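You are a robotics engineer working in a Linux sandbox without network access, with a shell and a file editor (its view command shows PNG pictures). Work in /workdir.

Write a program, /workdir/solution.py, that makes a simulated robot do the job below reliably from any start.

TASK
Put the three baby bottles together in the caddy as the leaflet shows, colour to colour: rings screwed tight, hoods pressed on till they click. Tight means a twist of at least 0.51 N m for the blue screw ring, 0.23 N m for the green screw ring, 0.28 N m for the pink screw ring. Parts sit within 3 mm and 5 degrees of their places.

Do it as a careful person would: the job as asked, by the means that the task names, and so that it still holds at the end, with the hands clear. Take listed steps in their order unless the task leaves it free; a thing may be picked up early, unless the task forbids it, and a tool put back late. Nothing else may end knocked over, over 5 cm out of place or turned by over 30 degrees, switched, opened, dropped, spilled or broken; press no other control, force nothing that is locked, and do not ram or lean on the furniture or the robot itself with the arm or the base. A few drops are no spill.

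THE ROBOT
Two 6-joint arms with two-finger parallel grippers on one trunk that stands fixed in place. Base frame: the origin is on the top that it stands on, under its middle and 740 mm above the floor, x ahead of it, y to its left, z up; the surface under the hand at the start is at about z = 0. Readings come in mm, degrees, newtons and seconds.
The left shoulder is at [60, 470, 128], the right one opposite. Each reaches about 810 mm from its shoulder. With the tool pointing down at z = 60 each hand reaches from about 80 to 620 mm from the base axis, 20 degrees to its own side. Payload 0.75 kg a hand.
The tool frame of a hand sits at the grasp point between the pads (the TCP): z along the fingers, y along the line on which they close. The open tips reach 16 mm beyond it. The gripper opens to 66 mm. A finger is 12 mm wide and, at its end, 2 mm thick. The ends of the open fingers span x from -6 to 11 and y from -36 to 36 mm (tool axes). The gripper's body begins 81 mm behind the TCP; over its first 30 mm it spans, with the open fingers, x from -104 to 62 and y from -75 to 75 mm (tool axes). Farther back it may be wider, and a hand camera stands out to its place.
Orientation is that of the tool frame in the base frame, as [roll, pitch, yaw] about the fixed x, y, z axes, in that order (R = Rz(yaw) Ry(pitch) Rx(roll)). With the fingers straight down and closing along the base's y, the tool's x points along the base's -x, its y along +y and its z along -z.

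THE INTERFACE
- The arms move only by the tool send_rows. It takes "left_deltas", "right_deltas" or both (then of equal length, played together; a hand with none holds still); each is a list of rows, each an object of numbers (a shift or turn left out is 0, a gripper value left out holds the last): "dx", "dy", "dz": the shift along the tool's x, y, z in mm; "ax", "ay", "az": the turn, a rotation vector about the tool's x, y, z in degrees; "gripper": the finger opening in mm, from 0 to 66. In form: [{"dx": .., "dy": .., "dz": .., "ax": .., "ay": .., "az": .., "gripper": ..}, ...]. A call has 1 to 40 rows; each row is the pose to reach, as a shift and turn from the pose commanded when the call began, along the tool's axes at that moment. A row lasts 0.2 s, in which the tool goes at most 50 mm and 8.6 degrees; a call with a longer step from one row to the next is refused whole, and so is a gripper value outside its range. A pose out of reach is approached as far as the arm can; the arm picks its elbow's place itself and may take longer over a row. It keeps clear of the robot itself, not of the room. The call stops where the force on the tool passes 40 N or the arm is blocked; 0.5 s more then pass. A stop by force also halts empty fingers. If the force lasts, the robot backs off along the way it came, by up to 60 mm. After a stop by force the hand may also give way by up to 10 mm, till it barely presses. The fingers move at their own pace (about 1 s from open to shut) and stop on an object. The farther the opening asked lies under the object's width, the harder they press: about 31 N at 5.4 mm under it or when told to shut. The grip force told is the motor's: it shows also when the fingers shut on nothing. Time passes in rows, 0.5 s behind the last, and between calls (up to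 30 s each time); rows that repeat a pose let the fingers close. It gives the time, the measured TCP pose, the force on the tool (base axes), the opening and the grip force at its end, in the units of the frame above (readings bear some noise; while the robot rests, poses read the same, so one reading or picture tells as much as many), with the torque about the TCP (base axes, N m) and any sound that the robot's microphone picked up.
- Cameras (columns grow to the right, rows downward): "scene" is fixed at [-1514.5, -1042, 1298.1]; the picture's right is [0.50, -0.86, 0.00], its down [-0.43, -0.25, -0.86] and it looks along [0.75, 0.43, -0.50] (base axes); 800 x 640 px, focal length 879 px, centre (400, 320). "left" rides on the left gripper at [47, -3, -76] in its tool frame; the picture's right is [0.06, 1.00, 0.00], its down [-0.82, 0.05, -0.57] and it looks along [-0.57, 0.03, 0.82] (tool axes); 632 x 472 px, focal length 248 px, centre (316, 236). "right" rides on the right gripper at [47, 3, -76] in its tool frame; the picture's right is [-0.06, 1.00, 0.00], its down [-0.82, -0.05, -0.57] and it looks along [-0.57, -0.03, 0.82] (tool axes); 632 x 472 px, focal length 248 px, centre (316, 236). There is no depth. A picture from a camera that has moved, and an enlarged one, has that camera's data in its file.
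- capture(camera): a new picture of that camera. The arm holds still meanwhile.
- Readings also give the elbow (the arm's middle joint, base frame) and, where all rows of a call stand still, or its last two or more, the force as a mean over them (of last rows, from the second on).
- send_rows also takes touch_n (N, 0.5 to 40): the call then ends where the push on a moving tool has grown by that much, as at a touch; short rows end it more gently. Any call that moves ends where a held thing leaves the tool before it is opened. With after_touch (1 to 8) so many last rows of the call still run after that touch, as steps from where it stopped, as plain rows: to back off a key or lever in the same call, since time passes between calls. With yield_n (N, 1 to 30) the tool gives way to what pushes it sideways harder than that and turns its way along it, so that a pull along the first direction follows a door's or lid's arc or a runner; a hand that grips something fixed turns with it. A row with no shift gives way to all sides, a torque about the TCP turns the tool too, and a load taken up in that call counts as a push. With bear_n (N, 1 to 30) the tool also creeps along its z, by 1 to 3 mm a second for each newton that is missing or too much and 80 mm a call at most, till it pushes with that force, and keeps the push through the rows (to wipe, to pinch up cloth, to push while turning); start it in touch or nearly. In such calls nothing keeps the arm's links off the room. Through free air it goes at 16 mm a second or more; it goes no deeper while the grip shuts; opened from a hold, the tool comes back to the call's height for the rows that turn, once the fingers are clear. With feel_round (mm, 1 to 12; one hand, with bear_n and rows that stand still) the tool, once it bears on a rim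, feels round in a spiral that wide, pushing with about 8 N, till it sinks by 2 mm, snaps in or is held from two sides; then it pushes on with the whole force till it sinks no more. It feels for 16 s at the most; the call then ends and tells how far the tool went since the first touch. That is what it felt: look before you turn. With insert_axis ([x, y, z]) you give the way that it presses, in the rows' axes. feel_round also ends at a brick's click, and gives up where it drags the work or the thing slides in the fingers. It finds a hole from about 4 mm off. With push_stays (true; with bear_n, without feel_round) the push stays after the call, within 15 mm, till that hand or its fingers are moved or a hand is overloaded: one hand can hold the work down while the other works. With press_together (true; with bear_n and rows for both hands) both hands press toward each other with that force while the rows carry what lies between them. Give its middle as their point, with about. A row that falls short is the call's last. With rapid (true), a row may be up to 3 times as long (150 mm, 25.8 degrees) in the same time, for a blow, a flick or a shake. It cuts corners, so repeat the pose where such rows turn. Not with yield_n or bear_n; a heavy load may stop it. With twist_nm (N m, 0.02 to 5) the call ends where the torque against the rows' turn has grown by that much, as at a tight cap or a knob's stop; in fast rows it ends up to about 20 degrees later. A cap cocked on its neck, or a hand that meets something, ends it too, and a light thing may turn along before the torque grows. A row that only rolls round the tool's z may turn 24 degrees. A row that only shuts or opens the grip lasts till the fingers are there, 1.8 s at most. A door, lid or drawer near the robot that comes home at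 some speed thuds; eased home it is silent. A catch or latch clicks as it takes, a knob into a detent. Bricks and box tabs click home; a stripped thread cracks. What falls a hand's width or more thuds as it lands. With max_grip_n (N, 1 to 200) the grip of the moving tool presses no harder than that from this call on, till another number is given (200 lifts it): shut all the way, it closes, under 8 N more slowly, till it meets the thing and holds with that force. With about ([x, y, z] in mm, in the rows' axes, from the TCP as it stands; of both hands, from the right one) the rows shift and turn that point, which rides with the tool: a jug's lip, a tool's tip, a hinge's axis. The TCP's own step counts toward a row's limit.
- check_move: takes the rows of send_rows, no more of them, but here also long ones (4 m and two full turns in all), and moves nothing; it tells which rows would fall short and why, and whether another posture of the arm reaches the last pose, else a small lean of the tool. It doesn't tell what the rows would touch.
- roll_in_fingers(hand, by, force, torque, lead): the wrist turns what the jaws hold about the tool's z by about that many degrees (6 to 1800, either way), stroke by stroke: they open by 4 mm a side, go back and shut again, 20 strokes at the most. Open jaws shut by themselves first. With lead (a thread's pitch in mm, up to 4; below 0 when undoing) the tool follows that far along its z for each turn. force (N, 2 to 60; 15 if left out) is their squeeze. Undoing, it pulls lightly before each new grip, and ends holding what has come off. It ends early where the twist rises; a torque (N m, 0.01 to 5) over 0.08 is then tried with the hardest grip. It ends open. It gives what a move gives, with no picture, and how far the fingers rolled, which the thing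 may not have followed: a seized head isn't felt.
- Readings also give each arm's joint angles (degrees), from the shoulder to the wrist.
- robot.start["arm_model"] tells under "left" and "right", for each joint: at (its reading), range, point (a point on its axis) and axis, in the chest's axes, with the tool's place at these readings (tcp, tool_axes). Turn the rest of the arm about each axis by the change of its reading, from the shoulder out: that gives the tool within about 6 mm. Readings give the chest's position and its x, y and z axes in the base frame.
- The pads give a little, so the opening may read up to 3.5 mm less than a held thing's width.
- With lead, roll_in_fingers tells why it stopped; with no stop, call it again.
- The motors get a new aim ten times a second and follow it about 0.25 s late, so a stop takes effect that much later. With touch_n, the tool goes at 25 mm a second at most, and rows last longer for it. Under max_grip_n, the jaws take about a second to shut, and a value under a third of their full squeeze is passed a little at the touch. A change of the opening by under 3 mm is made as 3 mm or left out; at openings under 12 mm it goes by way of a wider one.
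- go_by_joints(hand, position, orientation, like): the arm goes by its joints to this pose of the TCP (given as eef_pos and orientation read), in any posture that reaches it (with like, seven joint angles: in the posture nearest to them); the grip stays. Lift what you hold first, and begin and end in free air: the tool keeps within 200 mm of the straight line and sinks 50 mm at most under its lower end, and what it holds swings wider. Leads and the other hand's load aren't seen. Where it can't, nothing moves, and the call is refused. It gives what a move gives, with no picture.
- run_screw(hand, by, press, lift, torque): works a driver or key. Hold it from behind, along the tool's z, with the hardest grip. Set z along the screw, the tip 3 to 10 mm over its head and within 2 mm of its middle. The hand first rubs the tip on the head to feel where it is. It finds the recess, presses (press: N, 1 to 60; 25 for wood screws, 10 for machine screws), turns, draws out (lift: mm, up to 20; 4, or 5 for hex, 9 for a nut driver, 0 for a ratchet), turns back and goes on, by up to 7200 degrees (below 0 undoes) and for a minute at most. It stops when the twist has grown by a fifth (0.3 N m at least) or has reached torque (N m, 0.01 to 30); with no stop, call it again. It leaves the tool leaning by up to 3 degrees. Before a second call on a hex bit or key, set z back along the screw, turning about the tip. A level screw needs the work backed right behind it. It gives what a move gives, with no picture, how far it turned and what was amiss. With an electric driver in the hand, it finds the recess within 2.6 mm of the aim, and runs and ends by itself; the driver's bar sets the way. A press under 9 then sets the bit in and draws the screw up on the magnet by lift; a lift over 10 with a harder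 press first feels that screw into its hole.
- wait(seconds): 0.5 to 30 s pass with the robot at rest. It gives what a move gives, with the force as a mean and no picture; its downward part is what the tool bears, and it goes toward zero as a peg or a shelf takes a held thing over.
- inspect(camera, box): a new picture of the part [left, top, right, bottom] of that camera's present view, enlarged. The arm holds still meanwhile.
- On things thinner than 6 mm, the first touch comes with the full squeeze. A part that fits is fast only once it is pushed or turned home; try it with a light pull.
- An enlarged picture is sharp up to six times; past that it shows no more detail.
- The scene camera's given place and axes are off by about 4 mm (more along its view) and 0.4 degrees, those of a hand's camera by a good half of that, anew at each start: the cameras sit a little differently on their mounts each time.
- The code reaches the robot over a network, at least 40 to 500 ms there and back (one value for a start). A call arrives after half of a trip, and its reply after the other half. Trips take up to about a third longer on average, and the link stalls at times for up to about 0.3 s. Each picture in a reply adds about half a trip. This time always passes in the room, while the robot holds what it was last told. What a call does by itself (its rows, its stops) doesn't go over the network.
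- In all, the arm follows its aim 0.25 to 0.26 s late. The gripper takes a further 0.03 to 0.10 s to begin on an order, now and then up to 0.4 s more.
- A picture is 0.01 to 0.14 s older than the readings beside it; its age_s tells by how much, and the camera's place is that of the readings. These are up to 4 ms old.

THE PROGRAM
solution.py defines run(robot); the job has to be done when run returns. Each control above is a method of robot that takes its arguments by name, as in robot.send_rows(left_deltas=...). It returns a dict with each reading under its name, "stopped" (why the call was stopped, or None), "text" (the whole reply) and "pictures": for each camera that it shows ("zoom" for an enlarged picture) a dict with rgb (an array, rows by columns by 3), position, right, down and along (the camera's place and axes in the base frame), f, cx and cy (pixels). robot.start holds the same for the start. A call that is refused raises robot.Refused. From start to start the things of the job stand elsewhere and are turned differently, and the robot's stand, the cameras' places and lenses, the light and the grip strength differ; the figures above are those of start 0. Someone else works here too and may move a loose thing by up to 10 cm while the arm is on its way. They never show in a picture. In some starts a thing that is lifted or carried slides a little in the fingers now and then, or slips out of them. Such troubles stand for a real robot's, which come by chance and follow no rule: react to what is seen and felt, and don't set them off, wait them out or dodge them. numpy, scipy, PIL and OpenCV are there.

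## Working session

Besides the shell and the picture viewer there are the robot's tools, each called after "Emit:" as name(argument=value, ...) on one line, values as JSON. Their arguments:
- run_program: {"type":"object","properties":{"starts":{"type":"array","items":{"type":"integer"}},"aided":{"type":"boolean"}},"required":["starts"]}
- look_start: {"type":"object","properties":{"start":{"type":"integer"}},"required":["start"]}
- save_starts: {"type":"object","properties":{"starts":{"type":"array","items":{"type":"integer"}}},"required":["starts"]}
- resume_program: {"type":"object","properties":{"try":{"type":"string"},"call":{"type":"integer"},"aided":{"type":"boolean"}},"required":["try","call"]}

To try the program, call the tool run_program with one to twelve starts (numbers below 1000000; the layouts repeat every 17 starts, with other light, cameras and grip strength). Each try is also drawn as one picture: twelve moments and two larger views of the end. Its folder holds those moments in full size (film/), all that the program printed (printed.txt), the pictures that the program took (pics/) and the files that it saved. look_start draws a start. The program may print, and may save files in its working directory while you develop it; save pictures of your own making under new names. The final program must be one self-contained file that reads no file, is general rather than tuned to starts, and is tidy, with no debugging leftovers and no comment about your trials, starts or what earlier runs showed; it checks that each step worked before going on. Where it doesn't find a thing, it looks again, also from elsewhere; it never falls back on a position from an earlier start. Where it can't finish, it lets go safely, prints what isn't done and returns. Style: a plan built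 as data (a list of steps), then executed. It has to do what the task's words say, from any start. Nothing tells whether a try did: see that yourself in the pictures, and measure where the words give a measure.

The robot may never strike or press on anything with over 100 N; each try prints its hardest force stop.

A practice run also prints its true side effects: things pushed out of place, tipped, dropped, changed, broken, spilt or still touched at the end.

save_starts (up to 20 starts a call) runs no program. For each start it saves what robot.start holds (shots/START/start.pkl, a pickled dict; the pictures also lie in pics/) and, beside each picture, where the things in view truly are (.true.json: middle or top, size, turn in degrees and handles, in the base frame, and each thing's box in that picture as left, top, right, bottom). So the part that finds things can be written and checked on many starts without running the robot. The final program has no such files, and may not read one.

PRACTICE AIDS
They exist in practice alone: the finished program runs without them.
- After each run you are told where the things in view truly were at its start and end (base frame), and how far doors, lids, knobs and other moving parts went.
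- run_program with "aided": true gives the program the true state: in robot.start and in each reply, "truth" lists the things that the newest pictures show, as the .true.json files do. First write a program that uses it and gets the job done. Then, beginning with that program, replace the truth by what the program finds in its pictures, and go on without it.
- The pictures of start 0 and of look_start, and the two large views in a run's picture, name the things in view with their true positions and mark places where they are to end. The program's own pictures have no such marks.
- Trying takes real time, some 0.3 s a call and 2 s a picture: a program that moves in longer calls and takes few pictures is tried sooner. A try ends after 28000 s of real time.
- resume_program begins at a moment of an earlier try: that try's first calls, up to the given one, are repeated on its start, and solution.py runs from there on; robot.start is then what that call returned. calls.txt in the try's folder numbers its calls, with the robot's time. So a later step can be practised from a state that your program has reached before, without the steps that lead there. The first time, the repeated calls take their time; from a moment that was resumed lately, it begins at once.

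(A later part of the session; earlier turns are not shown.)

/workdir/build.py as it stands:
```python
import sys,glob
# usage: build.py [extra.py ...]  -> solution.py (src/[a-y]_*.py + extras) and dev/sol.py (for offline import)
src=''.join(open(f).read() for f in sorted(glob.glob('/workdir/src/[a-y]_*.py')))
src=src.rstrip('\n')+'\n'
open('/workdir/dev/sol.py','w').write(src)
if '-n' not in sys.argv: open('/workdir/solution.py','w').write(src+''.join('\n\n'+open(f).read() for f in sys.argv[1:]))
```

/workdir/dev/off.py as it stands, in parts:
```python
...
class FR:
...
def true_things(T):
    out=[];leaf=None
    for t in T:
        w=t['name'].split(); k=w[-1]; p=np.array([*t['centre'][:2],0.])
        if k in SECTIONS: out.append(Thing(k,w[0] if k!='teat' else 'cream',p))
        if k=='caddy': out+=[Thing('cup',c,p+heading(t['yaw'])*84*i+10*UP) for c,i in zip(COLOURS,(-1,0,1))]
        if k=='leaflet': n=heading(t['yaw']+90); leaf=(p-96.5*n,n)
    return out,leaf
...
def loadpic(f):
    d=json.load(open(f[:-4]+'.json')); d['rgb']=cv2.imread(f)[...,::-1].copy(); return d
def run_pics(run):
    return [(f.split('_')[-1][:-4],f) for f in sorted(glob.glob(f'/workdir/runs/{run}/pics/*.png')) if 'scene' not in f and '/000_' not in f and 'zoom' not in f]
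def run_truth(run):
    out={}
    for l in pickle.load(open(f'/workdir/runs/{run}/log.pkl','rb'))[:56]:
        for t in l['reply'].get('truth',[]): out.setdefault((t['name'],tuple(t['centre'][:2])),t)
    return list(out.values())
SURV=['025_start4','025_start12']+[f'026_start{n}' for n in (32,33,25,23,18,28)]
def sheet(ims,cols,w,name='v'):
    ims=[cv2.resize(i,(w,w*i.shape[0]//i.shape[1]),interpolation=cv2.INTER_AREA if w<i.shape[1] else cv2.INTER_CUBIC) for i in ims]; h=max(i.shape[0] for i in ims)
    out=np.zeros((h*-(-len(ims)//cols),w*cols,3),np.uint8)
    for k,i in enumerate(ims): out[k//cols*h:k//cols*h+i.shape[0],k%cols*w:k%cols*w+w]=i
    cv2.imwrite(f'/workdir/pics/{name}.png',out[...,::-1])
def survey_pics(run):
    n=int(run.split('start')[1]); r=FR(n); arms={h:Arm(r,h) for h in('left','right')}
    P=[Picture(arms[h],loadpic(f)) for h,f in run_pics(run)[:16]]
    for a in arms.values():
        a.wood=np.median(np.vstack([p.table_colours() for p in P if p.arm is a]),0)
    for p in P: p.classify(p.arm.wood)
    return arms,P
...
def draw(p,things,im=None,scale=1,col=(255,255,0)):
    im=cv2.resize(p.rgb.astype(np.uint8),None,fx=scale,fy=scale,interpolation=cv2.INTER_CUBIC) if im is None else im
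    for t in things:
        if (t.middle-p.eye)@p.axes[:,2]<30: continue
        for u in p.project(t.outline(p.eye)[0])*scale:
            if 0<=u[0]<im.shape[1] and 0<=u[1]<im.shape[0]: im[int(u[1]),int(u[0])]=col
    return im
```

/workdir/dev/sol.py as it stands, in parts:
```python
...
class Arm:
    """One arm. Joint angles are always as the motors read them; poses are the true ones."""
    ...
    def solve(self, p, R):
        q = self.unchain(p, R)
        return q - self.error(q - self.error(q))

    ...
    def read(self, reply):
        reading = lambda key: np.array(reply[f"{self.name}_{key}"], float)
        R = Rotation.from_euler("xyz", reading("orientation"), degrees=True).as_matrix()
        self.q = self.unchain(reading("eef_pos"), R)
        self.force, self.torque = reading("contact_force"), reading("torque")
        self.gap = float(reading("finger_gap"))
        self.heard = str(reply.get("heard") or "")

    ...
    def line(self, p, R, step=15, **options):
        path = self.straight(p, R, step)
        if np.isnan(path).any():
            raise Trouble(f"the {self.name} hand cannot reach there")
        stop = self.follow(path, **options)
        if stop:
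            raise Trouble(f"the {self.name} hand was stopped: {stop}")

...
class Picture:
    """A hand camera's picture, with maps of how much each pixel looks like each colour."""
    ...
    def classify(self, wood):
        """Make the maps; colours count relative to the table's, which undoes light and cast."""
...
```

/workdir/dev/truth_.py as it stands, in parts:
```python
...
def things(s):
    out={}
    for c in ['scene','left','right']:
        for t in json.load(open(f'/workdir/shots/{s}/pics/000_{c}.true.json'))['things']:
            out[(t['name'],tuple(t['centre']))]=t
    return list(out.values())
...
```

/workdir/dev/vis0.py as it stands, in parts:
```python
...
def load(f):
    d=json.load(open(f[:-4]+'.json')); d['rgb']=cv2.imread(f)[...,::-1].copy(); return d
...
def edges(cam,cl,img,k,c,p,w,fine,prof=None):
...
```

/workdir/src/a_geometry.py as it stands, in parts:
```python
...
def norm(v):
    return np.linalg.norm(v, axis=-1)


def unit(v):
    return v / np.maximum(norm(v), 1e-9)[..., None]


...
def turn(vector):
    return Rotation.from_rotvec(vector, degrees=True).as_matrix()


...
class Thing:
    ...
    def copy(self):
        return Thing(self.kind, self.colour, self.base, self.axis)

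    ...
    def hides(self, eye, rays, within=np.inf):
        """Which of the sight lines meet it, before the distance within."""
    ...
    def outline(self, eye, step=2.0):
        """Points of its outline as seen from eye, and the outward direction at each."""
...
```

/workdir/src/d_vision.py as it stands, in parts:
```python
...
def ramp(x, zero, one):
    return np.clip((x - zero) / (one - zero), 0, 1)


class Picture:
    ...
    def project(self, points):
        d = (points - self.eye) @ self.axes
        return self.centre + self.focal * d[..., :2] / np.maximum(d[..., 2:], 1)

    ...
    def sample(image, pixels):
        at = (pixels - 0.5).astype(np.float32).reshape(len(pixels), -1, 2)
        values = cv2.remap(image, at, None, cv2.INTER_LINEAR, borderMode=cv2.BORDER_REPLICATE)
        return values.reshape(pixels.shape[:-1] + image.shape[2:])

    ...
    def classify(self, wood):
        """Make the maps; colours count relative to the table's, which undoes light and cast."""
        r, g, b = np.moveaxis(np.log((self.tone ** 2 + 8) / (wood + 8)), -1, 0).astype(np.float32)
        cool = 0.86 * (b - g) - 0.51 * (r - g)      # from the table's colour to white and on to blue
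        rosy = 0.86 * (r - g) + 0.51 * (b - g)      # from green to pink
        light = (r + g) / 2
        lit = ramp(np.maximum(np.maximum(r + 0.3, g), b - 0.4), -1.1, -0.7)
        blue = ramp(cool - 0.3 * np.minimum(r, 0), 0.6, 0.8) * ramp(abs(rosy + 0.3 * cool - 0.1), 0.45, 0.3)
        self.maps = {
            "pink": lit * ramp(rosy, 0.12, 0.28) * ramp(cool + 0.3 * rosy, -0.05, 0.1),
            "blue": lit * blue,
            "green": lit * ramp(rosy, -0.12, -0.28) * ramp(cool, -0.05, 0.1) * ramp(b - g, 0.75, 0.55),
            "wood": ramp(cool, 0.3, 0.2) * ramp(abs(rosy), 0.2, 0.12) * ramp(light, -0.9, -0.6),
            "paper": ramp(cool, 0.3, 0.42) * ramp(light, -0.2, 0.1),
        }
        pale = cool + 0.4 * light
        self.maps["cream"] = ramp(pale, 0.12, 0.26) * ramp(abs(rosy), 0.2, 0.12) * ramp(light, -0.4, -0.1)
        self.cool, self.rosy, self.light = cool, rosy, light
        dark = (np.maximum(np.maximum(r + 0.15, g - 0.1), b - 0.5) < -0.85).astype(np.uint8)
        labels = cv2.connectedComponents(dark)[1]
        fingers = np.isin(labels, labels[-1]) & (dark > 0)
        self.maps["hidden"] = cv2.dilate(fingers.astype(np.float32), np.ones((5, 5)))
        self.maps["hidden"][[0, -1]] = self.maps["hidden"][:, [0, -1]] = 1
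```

View /workdir/pics/v.png

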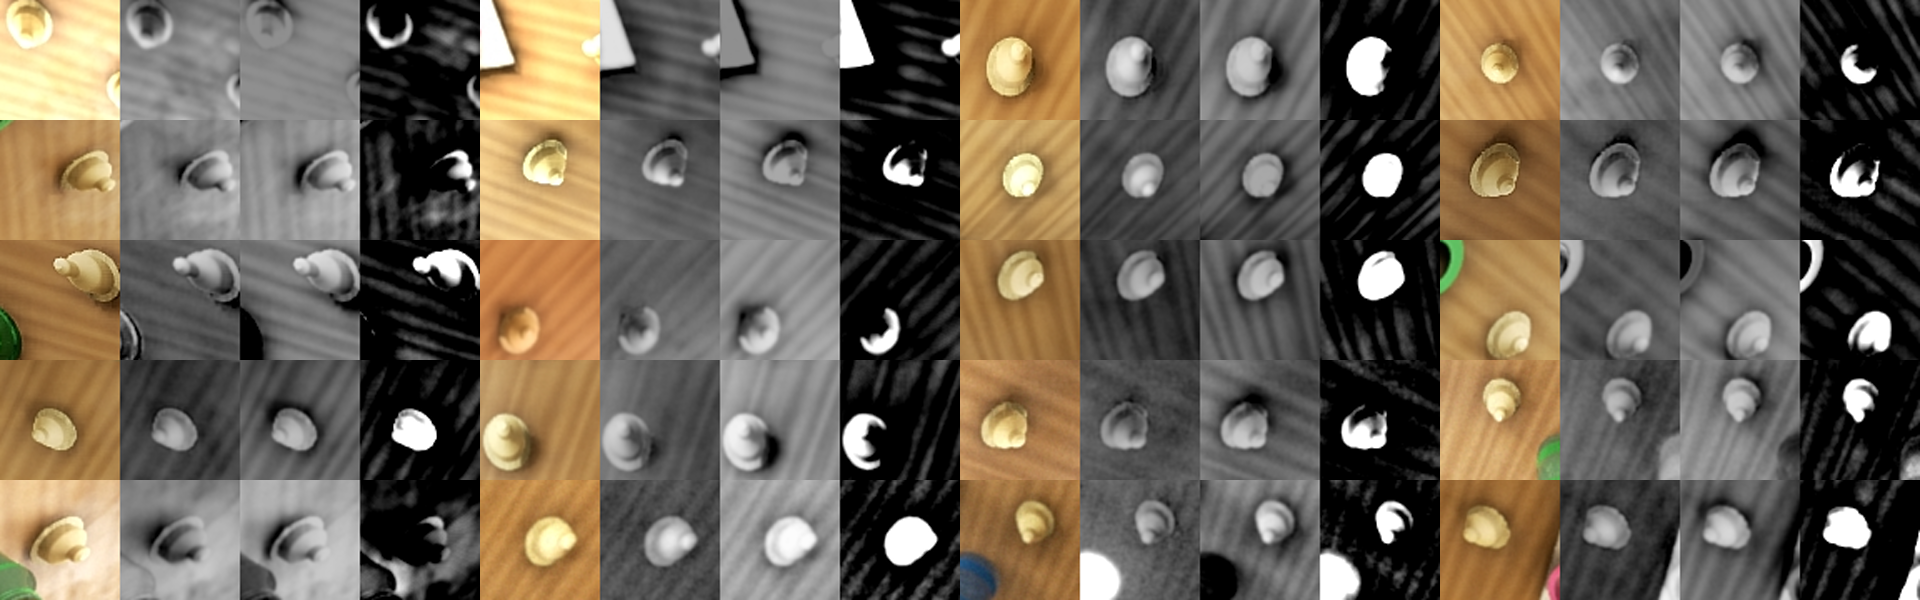

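```bash
cd /workdir/src; python3 - <<'E'
s=open('d_vision.py').read()
s=s.rstrip('\n')+'''

    def contour(self, things, others=()):
        """The outline points that show: in space, in the picture, their normals and thing.

        Last comes the share of the outline that they are."""
        parts, whole = [], 0
        for index, thing in enumerate(things):
            points, outward = thing.outline(self.eye, 1.2 * norm(thing.middle - self.eye) / 200 + 0.6)
            rays, far = unit(points - self.eye), norm(points - self.eye)
            keep = np.ones(len(points), bool)
            for mate in things:
                if mate is not thing:
                    keep &= ~mate.hides(self.eye, unit(points + 0.5 * outward - self.eye))
            whole += keep.sum()
            for other in others:
                keep &= ~other.hides(self.eye, rays, far - 2)
            pixels = self.project(points)
            keep &= (rays @ self.axes[:, 2] > 0.3) & (abs(pixels - self.centre) < self.centre - 3).all(1)
            tangent = unit(self.project(points + 0.1 * np.cross(outward, rays)) - pixels)
            normals = tangent[:, ::-1] * [-1, 1]
            normals *= np.sign(np.sum(normals * (self.project(points + 0.1 * outward) - pixels), 1))[:, None]
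            parts.append([a[keep] for a in (points, pixels, normals, np.full(len(keep), index))])
        return *map(np.concatenate, zip(*parts)), max(whole, 1)

    def steps(self, things, owner, pixels, normals, span):
        """How well the picture at each place looks like the edge of its thing, from -1 to 1."""
        out = np.zeros(pixels.shape[:-1])
        inner, outer = (pixels + side * span * normals[:, None] for side in (-1, 1))
        for index in set(owner):
            mine, tint = owner == index, self.maps[things[index].colour]
            out[mine] = np.clip(self.sample(tint, inner[mine]) - self.sample(tint, outer[mine]), -1, 1)
        return out

    def contrast(self, pixels, normals, span):
        inner, outer = (self.sample(self.tone, pixels + side * span * normals[:, None]) for side in (-1, 1))
        return norm(inner - outer)

    def fit(self, things, others=(), give=(10, 10, 1), sway=(0.2, 0.2, 0), frame=np.eye(3)):
        """Shift and turn things as one body until their outline lies on the picture's edges.

        give and sway are the likely shifts along and turns about the frame's axes."""
        pivot = things[0].middle
        basis = np.zeros((6, 6))
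        basis[:3, :3], basis[3:, 3:] = frame * give, frame * sway
        x, swell = np.zeros(6), 0.0

        def slopes(points):
            moves = basis[:3].T[:, None] + np.cross(np.radians(basis[3:].T[:, None]), points - pivot)
            return np.moveaxis(self.project(points + 0.01 * moves) - self.project(points), 0, -1) / 0.01

        for stage, reach in enumerate((2.5, 0.7, 4, 3, 2, 2, 2)):
            moved = [t.moved(basis[:3] @ x, turn(basis[3:] @ x), pivot) for t in things]
            points, pixels, normals, owner, whole = self.contour(moved, others)
            if len(points) < 12:
                return Fit(moved, 0.0, 0.0)
            J = slopes(points)
            if stage < 2:       # slide the whole outline over the picture
                to_x = np.linalg.pinv(J.mean(0))
                wide = np.clip(reach * np.linalg.norm(J.mean(0), 2), 3, 70)
                pitch = max(wide / 22, 1)
                shifts = np.mgrid[-wide:wide + 0.1:pitch, -wide:wide + 0.1:pitch].reshape(2, -1).T
                at = pixels[:, None] + shifts
                score = (np.maximum(self.steps(moved, owner, at, normals, 1 + pitch / 2), -0.3)
                         + 0.4 * ramp(self.contrast(at, normals, 0.5 + pitch / 2), 0.3, 1.5))
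                clear = 1 - self.sample(self.maps["hidden"], at)
                score = np.sum(score * clear, 0) / (0.7 * clear.sum(0) + 0.3 * len(points))
                x = x + to_x @ shifts[np.argmax(score - 0.012 * norm(x + shifts @ to_x.T) ** 2)]
                continue
            along = np.arange(-reach - 0.5, reach + 0.6, 0.5)
            at = pixels[:, None] + along[:, None] * normals[:, None]
            step, edge = self.steps(moved, owner, at, normals, 2), self.contrast(at, normals, 0.75)
            best = np.argmax((edge * (0.25 + ramp(step, 0, 0.5)))[:, 1:-1], 1) + 1
            before, peak, after = (edge[np.arange(len(best)), best + k] for k in (-1, 0, 1))
            miss = along[best] + np.clip(0.25 * (after - before) / np.maximum(2 * peak - before - after, 1e-3), -0.5, 0.5)
            step = step[np.arange(len(best)), best]
            clear = self.sample(self.maps["hidden"], at).max(1) < 0.5
            found = clear * (peak > 0.35) * (peak >= np.maximum(before, after)) * (0.3 + 0.7 * ramp(step, 0.1, 0.4))
            A = np.c_[np.sum(J * normals[..., None], 1), np.full(len(J), 0.4)]
            now, change = np.r_[x, swell], np.r_[np.zeros(6), swell]
            for _ in range(4):
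                weight = found / (1 + ((miss - A @ change) / (0.3 * reach)) ** 2) * 100 / whole
                change = np.linalg.solve(A.T * weight @ A + np.eye(7), A.T * weight @ miss - np.r_[x, 0])
            x, swell = x + change[:6], change[6]
        agree = found * (abs(miss - A @ change) < 1.2)
        moved = [t.moved(basis[:3] @ x, turn(basis[3:] @ x), pivot) for t in things]
        return Fit(moved, agree.sum() / max(clear.sum(), 1), clear.sum() / whole)


class Fit:
    """Things as a picture shows them: the share of their outline in view, and of that confirmed."""

    def __init__(self, things, support, seen):
        self.things, self.thing, self.support, self.seen = things, things[0], support, seen
'''
s=s.replace('''        pale = cool + 0.4 * light
        self.maps["cream"] = ramp(pale, 0.12, 0.26) * ramp(abs(rosy), 0.2, 0.12) * ramp(light, -0.4, -0.1)
''','''        self.maps["cream"] = (np.minimum(cool, 0.4) + 0.5 * light - 2 * np.maximum(abs(rosy + 0.04) - 0.08, 0)) / 0.2
''')
open('d_vision.py','w').write(s)
E
cd ../dev; python3 ../build.py -n; cat > /tmp/v1.py <<'E'
import sys,time; sys.path.insert(0,'/workdir/dev')
from off import *
import collections
S=collections.defaultdict(list); bad=[]; OBS={}
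for run in SURV:
    arms,P=survey_pics(run)
    T,leaf=true_things(run_truth(run)); t0=time.time(); obs=[]
    for ip,p in enumerate(P):
        for it,t in enumerate(T):
            u=p.project(t.middle)
            if not(0<u[0]<632 and 0<u[1]<400) or norm(t.middle-p.eye)>650: continue
            f=p.fit([t],[o for o in T if o is not t],give=(14,14,6))
            if f.seen>.6:
                S[t.kind,t.colour].append(f.support); obs.append((ip,it,f))
                if f.support<.6:
                    im=draw(p,[f.thing],scale=3); u=(p.project(f.thing.middle)*3).astype(int); im=np.pad(im,((120,120),(120,120),(0,0)))[max(u[1],0):u[1]+240,max(u[0],0):u[0]+240].copy()
                    if im.shape[:2]==(240,240): cv2.putText(im,f'{t} {f.support:.2f}',(2,14),0,.5,(0,0,0),2); bad.append(im)
    print(run,time.time()-t0,len(obs)); OBS[run]=obs
pickle.dump(OBS,open('/tmp/obs.pkl','wb'))
for k in sorted(S): print(k,len(S[k]),np.percentile(S[k],[2,10,25,50,90]).round(2).tolist())
print(len(bad)); sheet(bad[::max(1,len(bad)//60)][:60],10,192)
E
python3 /tmp/v1.py
```

```text
025_start4 4.467187404632568 94
025_start12 4.281404733657837 81
026_start32 4.27872896194458 89
026_start33 4.634641647338867 93
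026_start25 4.408794164657593 90
026_start23 5.181720495223999 95
026_start18 4.825776815414429 90
026_start28 5.112265586853027 91
('bottle', 'blue') 31 [0.37, 0.5, 0.63, 0.81, 0.89]
('bottle', 'green') 53 [0.43, 0.5, 0.58, 0.69, 0.79]
('bottle', 'pink') 27 [0.59, 0.62, 0.66, 0.76, 0.87]
('cup', 'blue') 67 [0.47, 0.51, 0.63, 0.74, 0.86]
('cup', 'green') 72 [0.44, 0.56, 0.64, 0.72, 0.84]
('cup', 'pink') 67 [0.55, 0.6, 0.66, 0.73, 0.82]
('hood', 'blue') 43 [0.36, 0.43, 0.57, 0.68, 0.93]
('hood', 'green') 34 [0.37, 0.61, 0.75, 0.92, 1.0]
('hood', 'pink') 36 [0.57, 0.66, 0.83, 0.94, 1.0]
('ring', 'blue') 49 [0.53, 0.71, 0.8, 0.87, 0.94]
('ring', 'green') 49 [0.42, 0.57, 0.69, 0.77, 0.9]
('ring', 'pink') 44 [0.33, 0.64, 0.7, 0.77, 0.83]
('teat', 'cream') 151 [0.47, 0.72, 0.84, 0.95, 1.0]
94
```

View /workdir/pics/v.png

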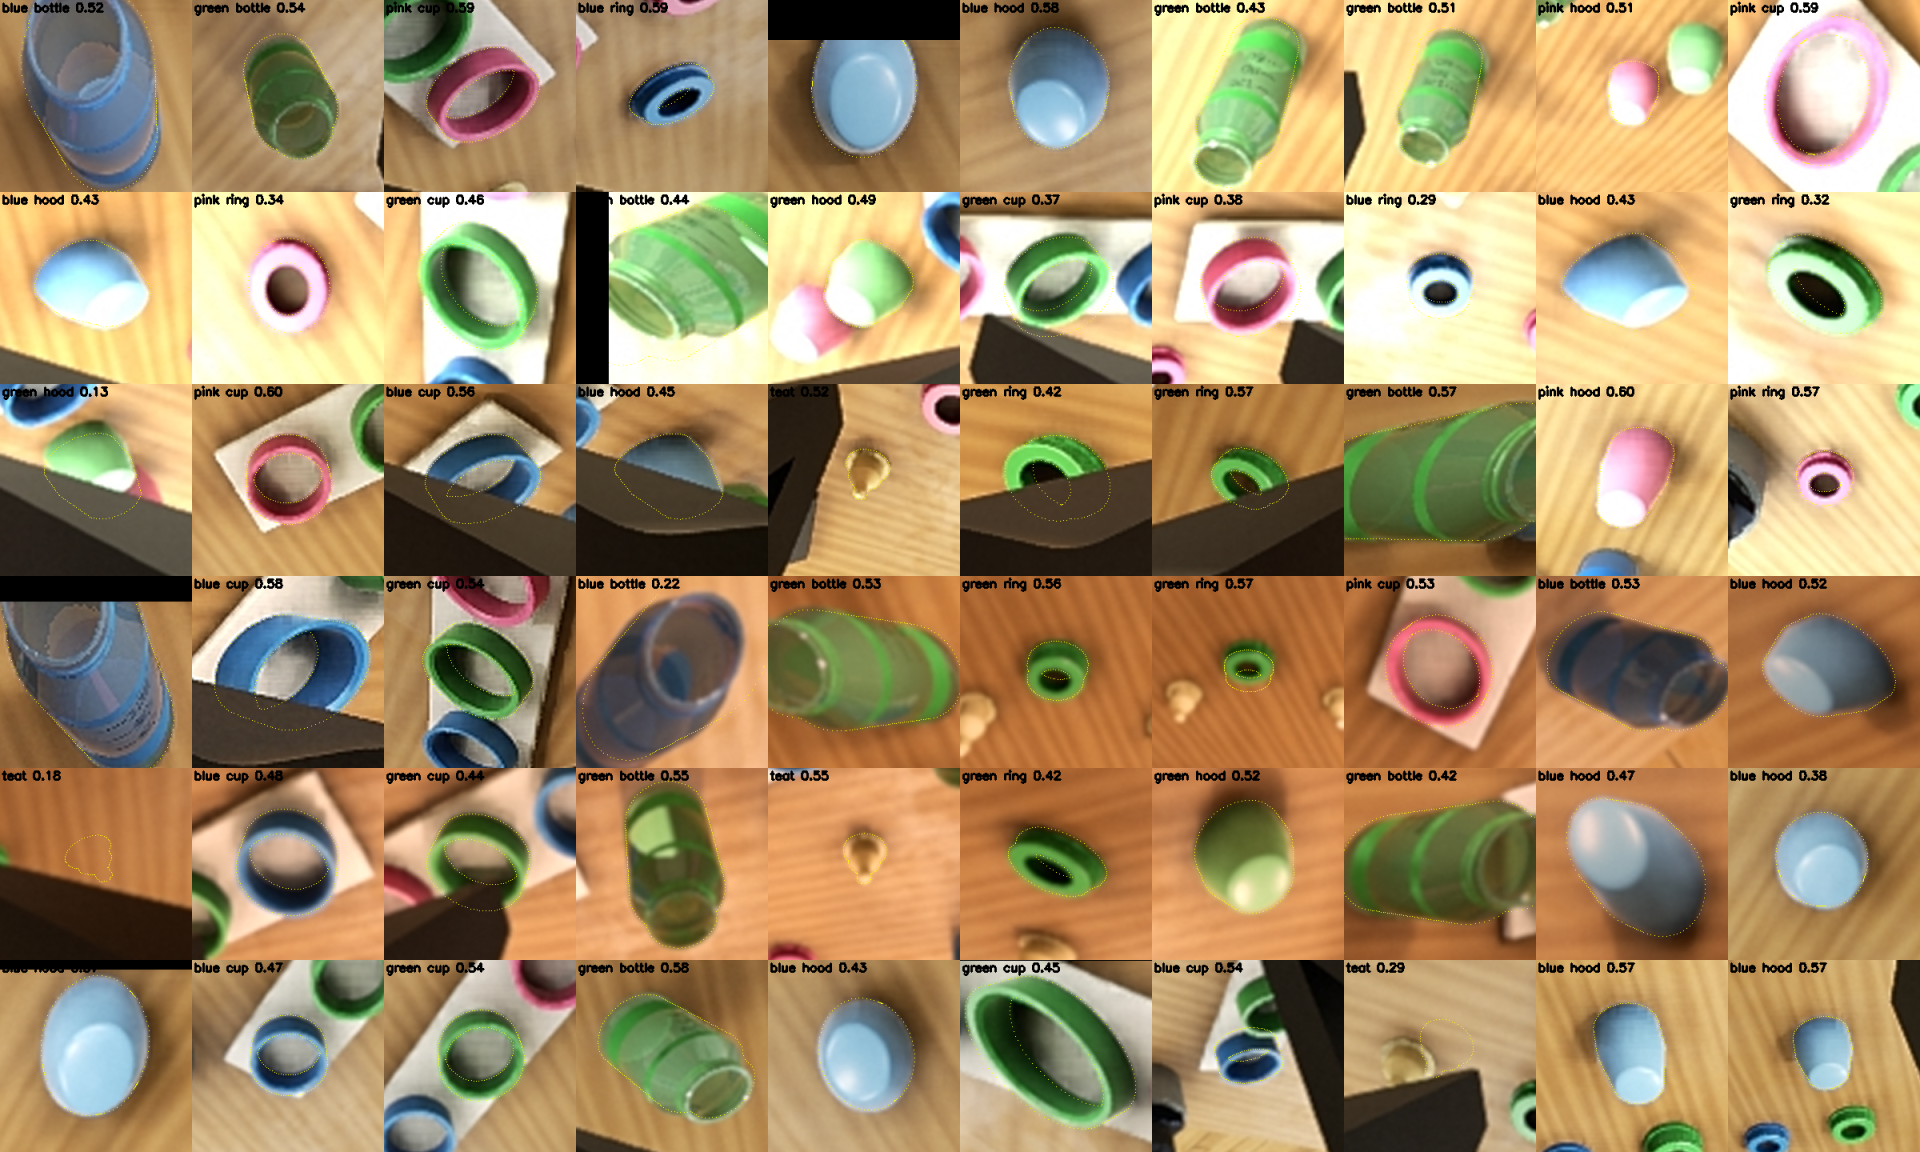

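```bash
cd /workdir/dev; cat > /tmp/v1.py <<'E'
import sys,time; sys.path.insert(0,'/workdir/dev')
from off import *
import collections
OBS=pickle.load(open('/tmp/obs.pkl','rb')); D=collections.defaultdict(list)
for run in SURV:
    arms,P=survey_pics(run)
    for ip,it,f in OBS[run]:
        p=P[ip]; t=f.thing
        if f.support<.4 or f.seen<.97: continue
        pts,px,n,_,_=p.contour([t])
        r=np.log((p.tone**2+8)/(p.arm.wood+8))
        a=p.sample(r.astype(np.float32),px-2.2*n); b=p.sample(r.astype(np.float32),px+2.2*n)
        D[t.colour+'_'+t.kind].append(a); D['out_'+('cup' if t.kind=='cup' else 'other')].append(b)
D={k:np.vstack(v) for k,v in D.items()}; pickle.dump(D,open('/tmp/px.pkl','wb'))
def feats(a):
    r,g,b=a.T; return 0.86*(b-g)-.51*(r-g),.86*(r-g)+.51*(b-g),(r+g)/2
ims=[]
for k in sorted(D):
    c,ro,l=feats(D[k]); row=[]
    for x,y,xr,yr in((c,ro,(-.5,2),(-1,1.5)),(c,l,(-.5,2),(-2,.8))):
        H=np.histogram2d(y,x,(200,200),(yr,xr))[0]; im=cv2.applyColorMap((np.log1p(H)/np.log1p(H.max())*255).astype(np.uint8),cv2.COLORMAP_INFERNO)[::-1,:,::-1].copy()
        for v in np.arange(-2,2,.5):
            X=int((v-xr[0])/(xr[1]-xr[0])*200); Y=int(200-(v-yr[0])/(yr[1]-yr[0])*200); col=(255,255,255) if v==0 else (70,70,70)
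            cv2.line(im,(X,0),(X,200),col); cv2.line(im,(0,Y),(200,Y),col)
        row.append(im)
    im=np.hstack(row); cv2.putText(im,k,(60,14),0,.5,(0,255,0),1); ims.append(im)
sheet(ims,4,480)
E
python3 /tmp/v1.py
```

```text
(no output)
```

View /workdir/pics/v.png

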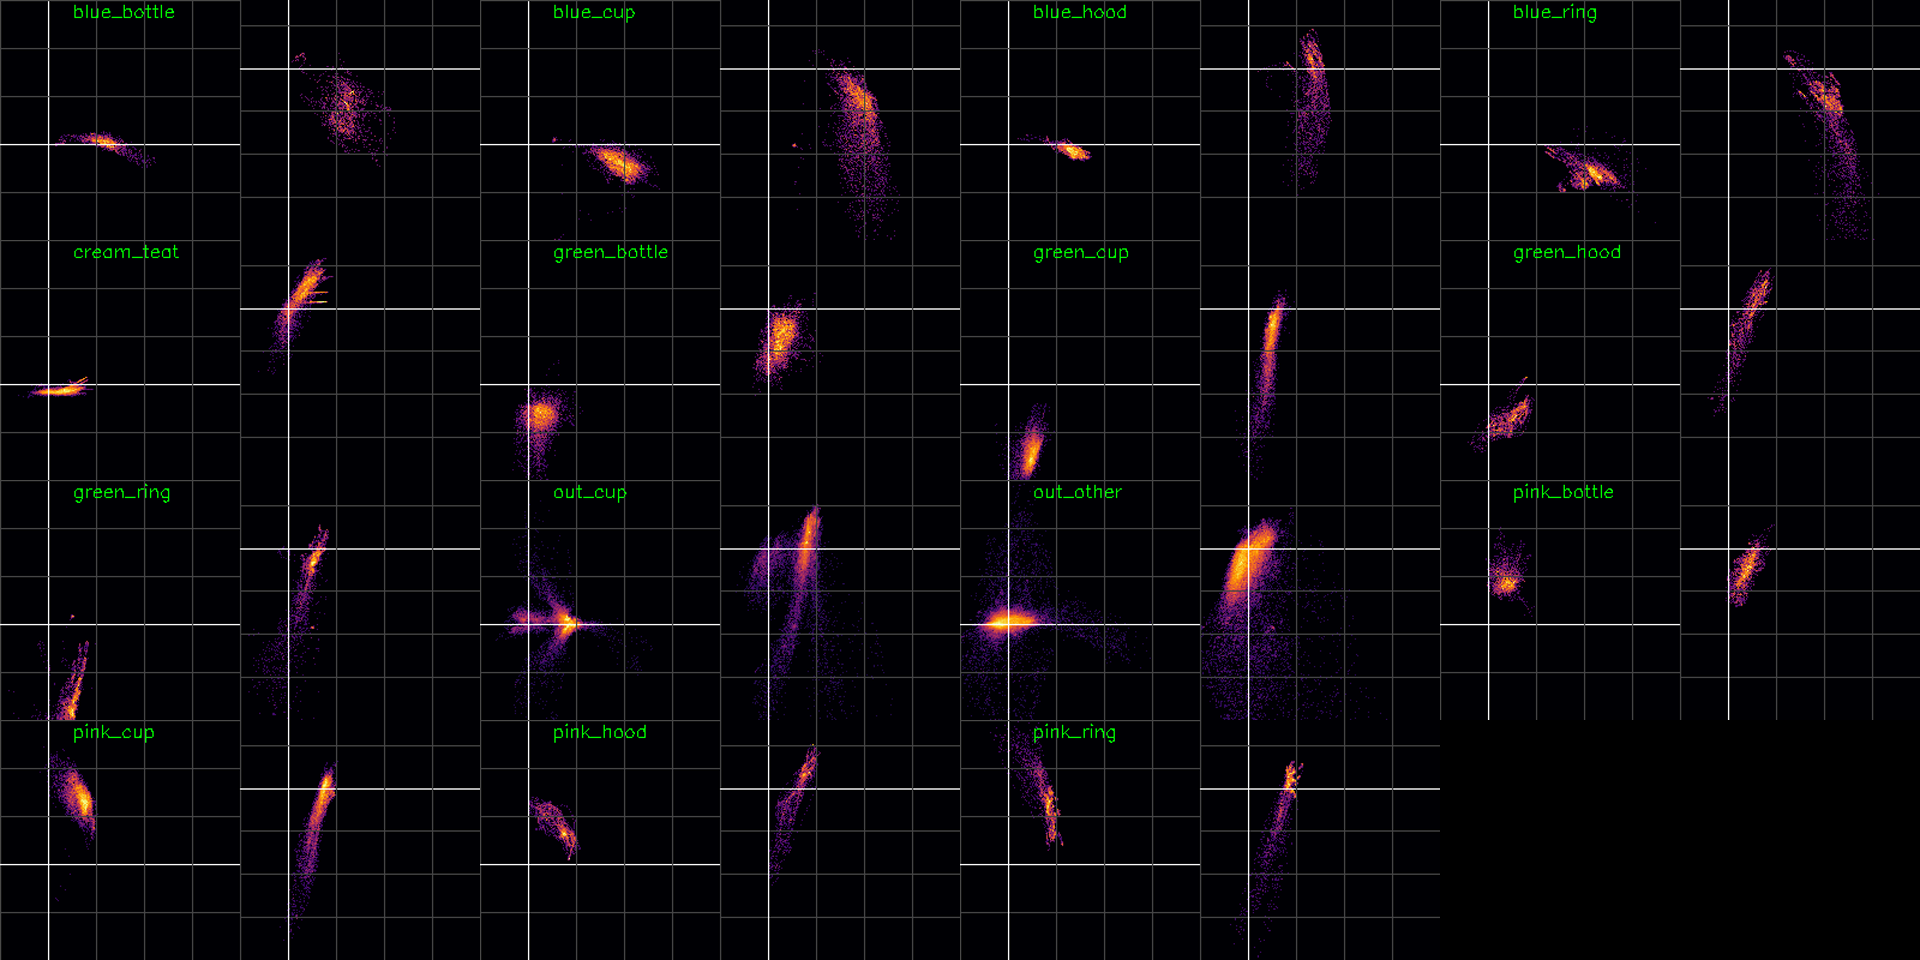

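```bash
cd /workdir/dev; cat > /tmp/v2.py <<'E'
import sys,time; sys.path.insert(0,'/workdir/dev')
from off import *
for run in ['013_start14','015_start14','019_start14','021_start14']:
    try: L=pickle.load(open(f'/workdir/runs/{run}/log.pkl','rb'))
    except Exception as e: print(run,e); continue
    gap={}; out=[]
    files=run_pics(run); k=0
    for l in L:
        for h in('left','right'):
            if h+'_finger_gap' in l['reply']: gap[h]=l['reply'][h+'_finger_gap']
        if l['name']=='capture': out.append((l['n'],l['args']['camera'],gap.get(l['args']['camera'])))
    print(run,out,[f.split('/')[-1] for h,f in files])
E
python3 /tmp/v2.py
```

```text
013_start14 [(5, 'right', 65.9), (9, 'right', 47.7), (12, 'right', 47.7), (20, 'left', 65.9), (23, 'left', 29.4), (25, 'left', 25.6), (31, 'left', 25.6), (41, 'left', 59.5), (45, 'left', 65.6), (51, 'left', 47.4), (53, 'left', 47.4), (58, 'left', 47.4), (68, 'left', 47.4)] ['006_right.png', '011_right.png', '015_right.png', '025_left.png', '029_left.png', '032_left.png', '039_left.png', '051_left.png', '056_left.png', '063_left.png', '065_left.png', '071_left.png', '084_left.png']
015_start14 [] []
019_start14 [(11, 'right', 65.6), (15, 'right', 47.4), (23, 'left', 62.4), (25, 'scene', None)] ['146_right.png', '151_right.png', '159_left.png']
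021_start14 [(11, 'right', 65.9), (14, 'right', 43.2), (16, 'right', 43.2), (23, 'right', 43.2), (39, 'right', 49.9), (45, 'right', 65.6)] ['180_right.png', '183_right.png', '185_right.png', '193_right.png', '210_right.png', '217_right.png']
```

```bash
cd /workdir/dev; cat > /tmp/v2.py <<'E'
import sys,time; sys.path.insert(0,'/workdir/dev')
from off import *
ims=[]
for f in ['013_start14/pics/025_left','013_start14/pics/032_left','013_start14/pics/065_left','013_start14/pics/006_right']:
    im=loadpic(f'/workdir/runs/{f}.png')['rgb']; im=((im/255.)**.6*255).astype(np.uint8); im=cv2.resize(im,None,fx=1.5,fy=1.5,interpolation=cv2.INTER_CUBIC)
    for x in range(0,632,50):
        for y in range(0,472,50): cv2.drawMarker(im,(int(x*1.5),int(y*1.5)),(255,0,0),0,7)
        cv2.putText(im,str(x),(int(x*1.5),12),0,.4,(0,0,255))
    for y in range(50,472,50): cv2.putText(im,str(y),(4,int(y*1.5)),0,.4,(0,0,255))
    ims.append(im)
sheet(ims,2,948)
E
python3 /tmp/v2.py; cat /workdir/runs/013_start14/pics/025_left.json
```

```text
{"position": [202.0, 141.8, 149.4], "right": [0.7278, 0.6856, 0.0183], "down": [0.5595, -0.609, 0.5623], "along": [0.3966, -0.399, -0.8268], "f": 248.4, "cx": 316.0, "cy": 236.0, "age_s": 0.078}
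```

View /workdir/pics/v.png

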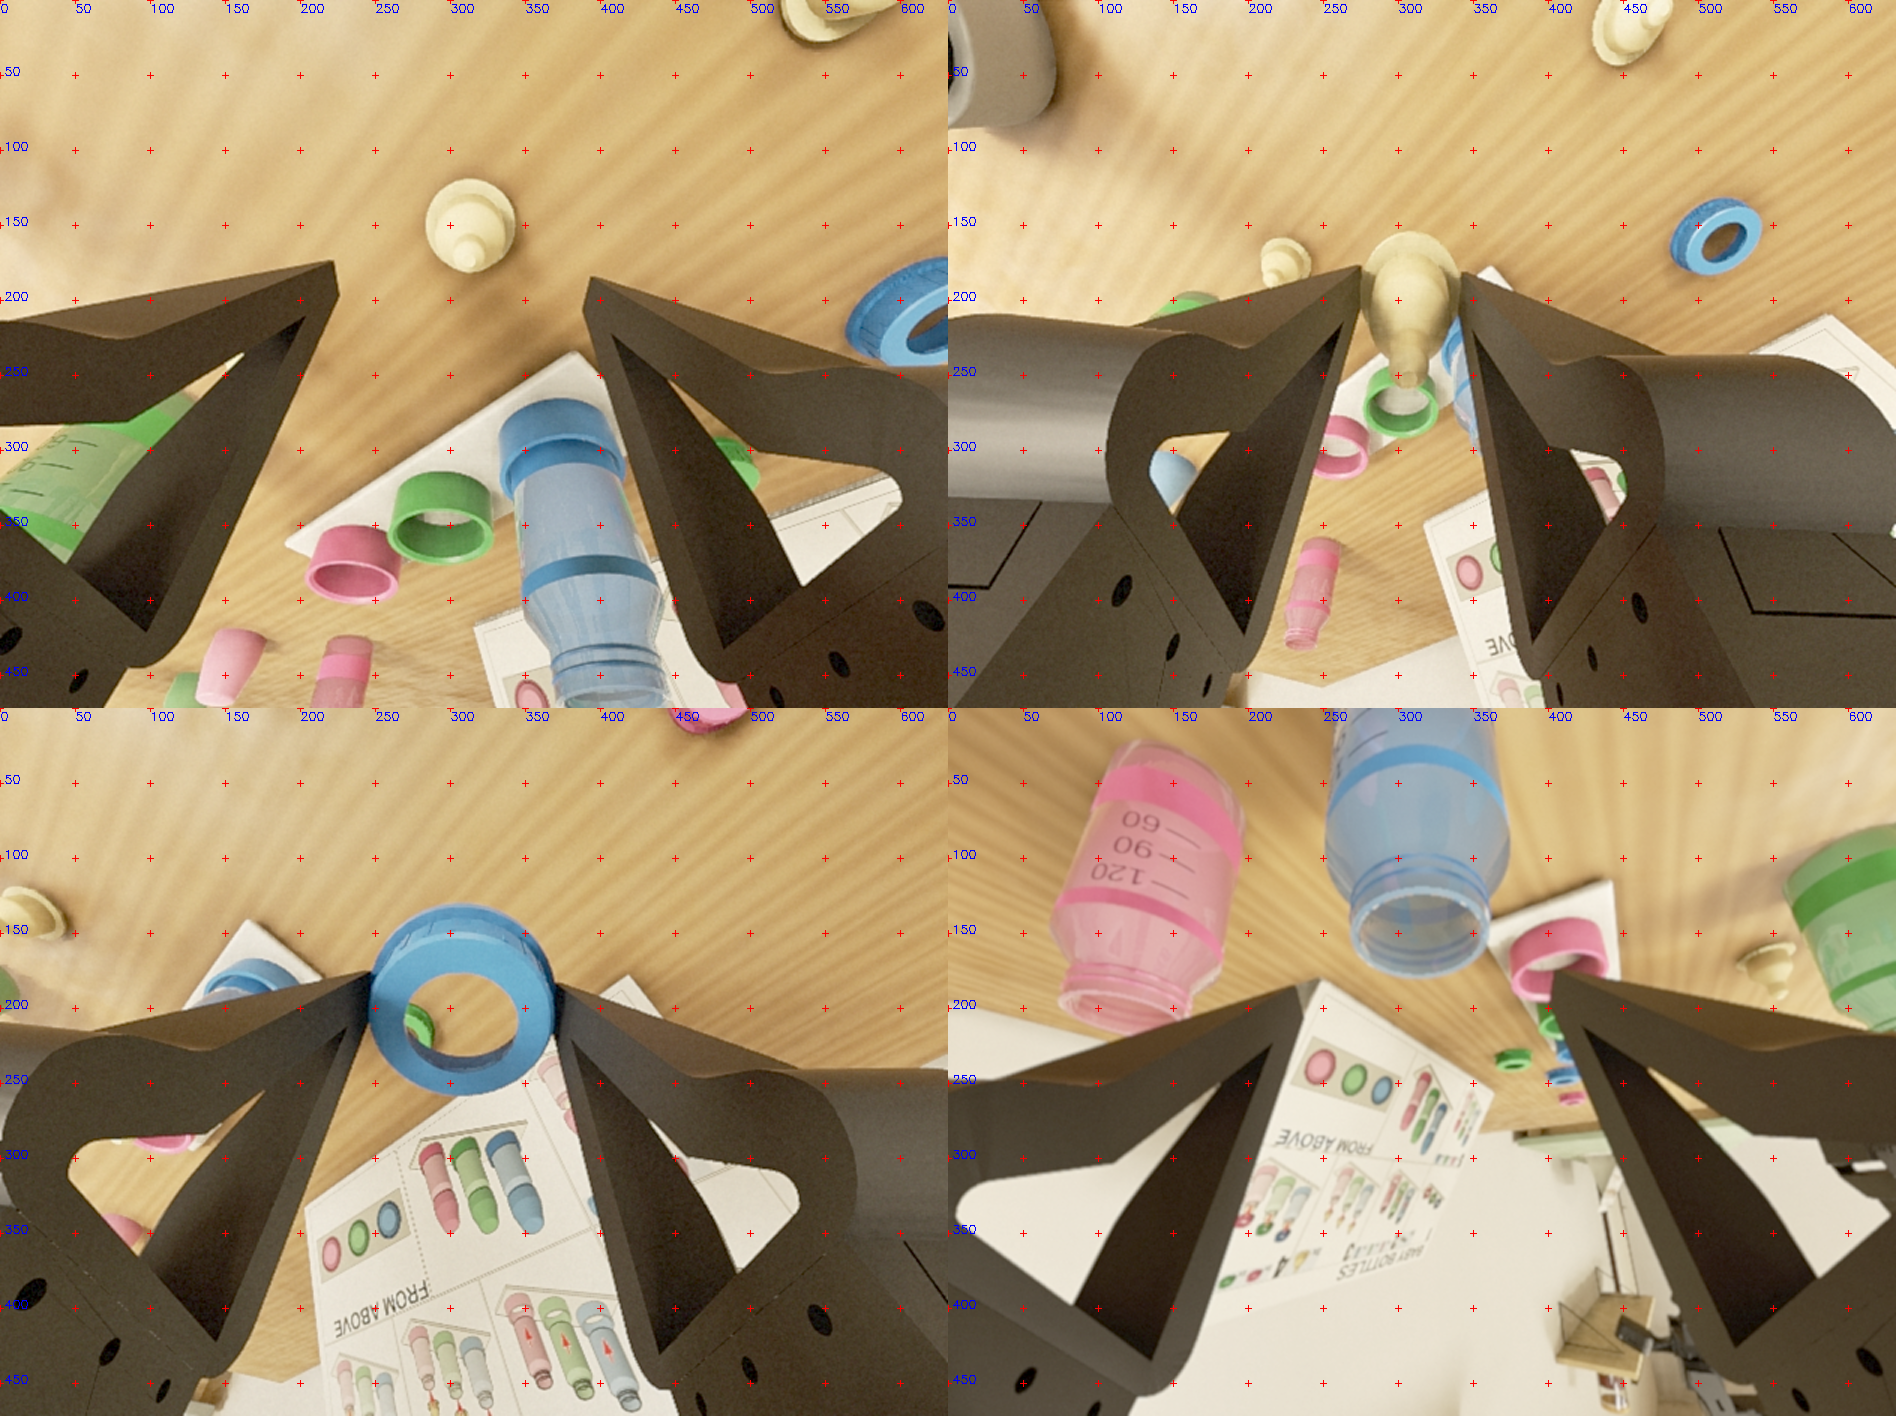

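```bash
cd /workdir/dev; cat > /tmp/v2.py <<'E'
import sys,time; sys.path.insert(0,'/workdir/dev')
from off import *
r=FR(14); L=Arm(r,'left'); R=Arm(r,'right')
def pr(a,P,f=248.4): d=(P-a.mount[0])@a.mount[1]; return np.array([316,236])+f*d[:2]/d[2]
obs={'A':[(L,-1,66,222,174),(L,-1,25.6,274,177),(L,1,66,394,185),(L,1,25.6,342,181),(R,-1,66,248,181),(R,1,66,404,172)],
'B':[(L,-1,66,226,197),(L,1,66,389,208),(R,-1,66,237,207),(R,1,66,402,194)],
'C':[(L,-1,66,110,441),(L,-1,47.4,152,440),(L,-1,25.6,201,445),(L,1,66,472,448),(L,1,25.6,378,447),(L,1,47.4,428,448),(R,-1,66,152,452),(R,1,66,505,455)],
'D':[(L,-1,66,0,214),(L,-1,47.4,63,215),(L,-1,25.6,122,217),(L,1,66,575,243),(L,1,25.6,478,236)]}
for k,o in obs.items():
    f=lambda x: np.concatenate([pr(a,np.array([x[0],s*(g/2+x[1]),x[2]]))-[u,v] for a,s,g,u,v in o])
    s=least_squares(f,[0,0,0.]); print(k,s.x,s.fun)
print(L.mount,R.mount)
E
python3 /tmp/v2.py
```

```text
A [-0.2  6.5 41. ] [ 14.5  -1.2   4.   -1.9   2.3  -3.4  14.1  -1.6 -11.    5.5  -7.8   5.2]
B [-290.7  209.6  583.7] [ 1.4 -0.1  2.6 -2.6  3.8 -0.7  2.9  3.2]
C [-36.   12.8 -54.3] [21.7  1.6 16.7  3.3 10.7 -0.9  9.6  1.1 29.2  0.7 19.5  0.5  2.5  4.5 -2.9 -5.6]
D [ 17.1  28.1 -31.5] [28.3  0.4 11.8  1.7  6.5  2.2 22.3 -1.3 31.2  1.5]
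(array([ 46.3,  -3.4, -76. ]), array([[ 0.1, -0.8, -0.6],
       [ 1. ,  0. ,  0. ],
       [-0. , -0.6,  0.8]])) (array([ 48.4,   3.1, -75.1]), array([[-0.1, -0.8, -0.6],
       [ 1. , -0.1, -0. ],
       [-0. , -0.6,  0.8]]))
```

```bash
cd /workdir/dev; cat > /tmp/v2.py <<'E'
import sys,time,os; sys.path.insert(0,'/workdir/dev')
from off import *
def tips(light):
    big=cv2.resize(light[150:230,190:450],None,fx=4,fy=4,interpolation=cv2.INTER_LINEAR)
    dark=cv2.morphologyEx((big<-0.7).astype(np.uint8),cv2.MORPH_OPEN,np.ones((5,5)))
    lab=cv2.connectedComponents(dark)[1]; out=[]
    for s,seed in((1,lab[-8,40]),(-1,lab[-8,-40])):
        v,u=np.nonzero((lab==seed)&(dark>0))
        if not len(u): return None
        i=np.argmax(s*u-1.0*v); out.append([190+(u[i]+.5)/4,150+(v[i]+.5)/4])
    return np.array(out)
O=[]
for n in sorted(map(int,os.listdir('/workdir/shots'))):
    r=FR(n)
    for h in('left','right'):
        a=Arm(r,h); p=Picture(a,r.start['pictures'][h]); p.classify(np.median(p.rgb[:150].reshape(-1,3),0))
        t=tips(p.light)
        if t is not None and 150<t[1,0]-t[0,0]<190 and abs(t[0,1]-t[1,1])<16: O.append((a,p.focal,t,n))
def pr(a,P,f): d=(P-a.mount[0])@a.mount[1]; return np.array([316,236])+f*d[:,:2]/d[:,2:]
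f=lambda x: np.concatenate([(pr(a,np.array([[x[0],-33-x[1],x[2]],[x[0],33+x[1],x[2]]]),fo)-t).ravel() for a,fo,t,n in O])
s=least_squares(lambda x:np.r_[f(x),30*(x[2]-16)],[0,0,16.],loss='soft_l1',f_scale=5); e=f(s.x).reshape(-1,4); print(len(O),s.x,e.mean(0),e.std(0),e[::2].mean(0))
print(np.c_[(e[:,0]+e[:,2])/2,(e[:,1]+e[:,3])/2,e[:,2]-e[:,0],e[:,3]-e[:,1]].std(0))
for run in SURV:
    arms,P=survey_pics(run); n=int(run.split('start')[1])
    for a in arms.values():
        print(run,a.name,tips(np.median([p.light for p in P if p.arm is a],0)).ravel(),[t.ravel() for b,fo,t,m in O if m==n and b.name==a.name])
E
python3 /tmp/v2.py
```

```text
71 [ 8.2  0.2 16. ] [ 0.  -0.1 -0.2 -0.1] [5.6 4.4 4.5 4.5] [-0.4 -0.6 -0.8 -0.3]
[4.5 4.4 5.  1.1]
025_start4 left [224.6 176.1 405.6 186.4] [array([225.4, 176.4, 405.6, 186.6])]
025_start4 right [237.6 190.1 398.4 181.4] [array([238.4, 190.6, 397.9, 181.4])]
025_start12 left [236.1 177.4 406.9 186.9] [array([236.1, 177.1, 406.6, 187.4])]
025_start12 right [231.4 187.1 407.1 176.6] [array([231.6, 187.1, 406.6, 176.9])]
026_start32 left [239.4 173.1 407.1 182.4] [array([239.4, 172.9, 407.4, 182.4])]
026_start32 right [231.6 189.9 404.9 180.1] []
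026_start33 left [235.4 174.4 404.6 184.4] [array([235.9, 174.4, 404.6, 184.1])]
026_start33 right [232.4 192.4 402.6 182.9] [array([232.4, 192.6, 402.6, 182.9])]
026_start25 left [231.4 178.9 403.6 187.9] [array([231.4, 178.6, 403.9, 187.9])]
026_start25 right [234.4 193.9 401.4 184.6] [array([234.6, 193.9, 400.9, 184.9])]
026_start23 left [231.4 175.9 393.9 185.4] [array([231.4, 175.6, 394.1, 185.4])]
026_start23 right [222.4 182.9 405.1 172.4] [array([222.1, 183.1, 404.9, 171.9])]
026_start18 left [225.4 189.1 400.4 199.6] [array([226.4, 189.1, 400.4, 199.4])]
026_start18 right [232.6 188.1 397.6 177.1] [array([232.4, 187.9, 397.1, 177.1])]
026_start28 left [228.1 171.1 404.4 182.4] [array([228.6, 171.1, 403.4, 181.1])]
026_start28 right [233.9 191.9 396.4 182.4] [array([233.4, 191.9, 396.9, 182.1])]
```

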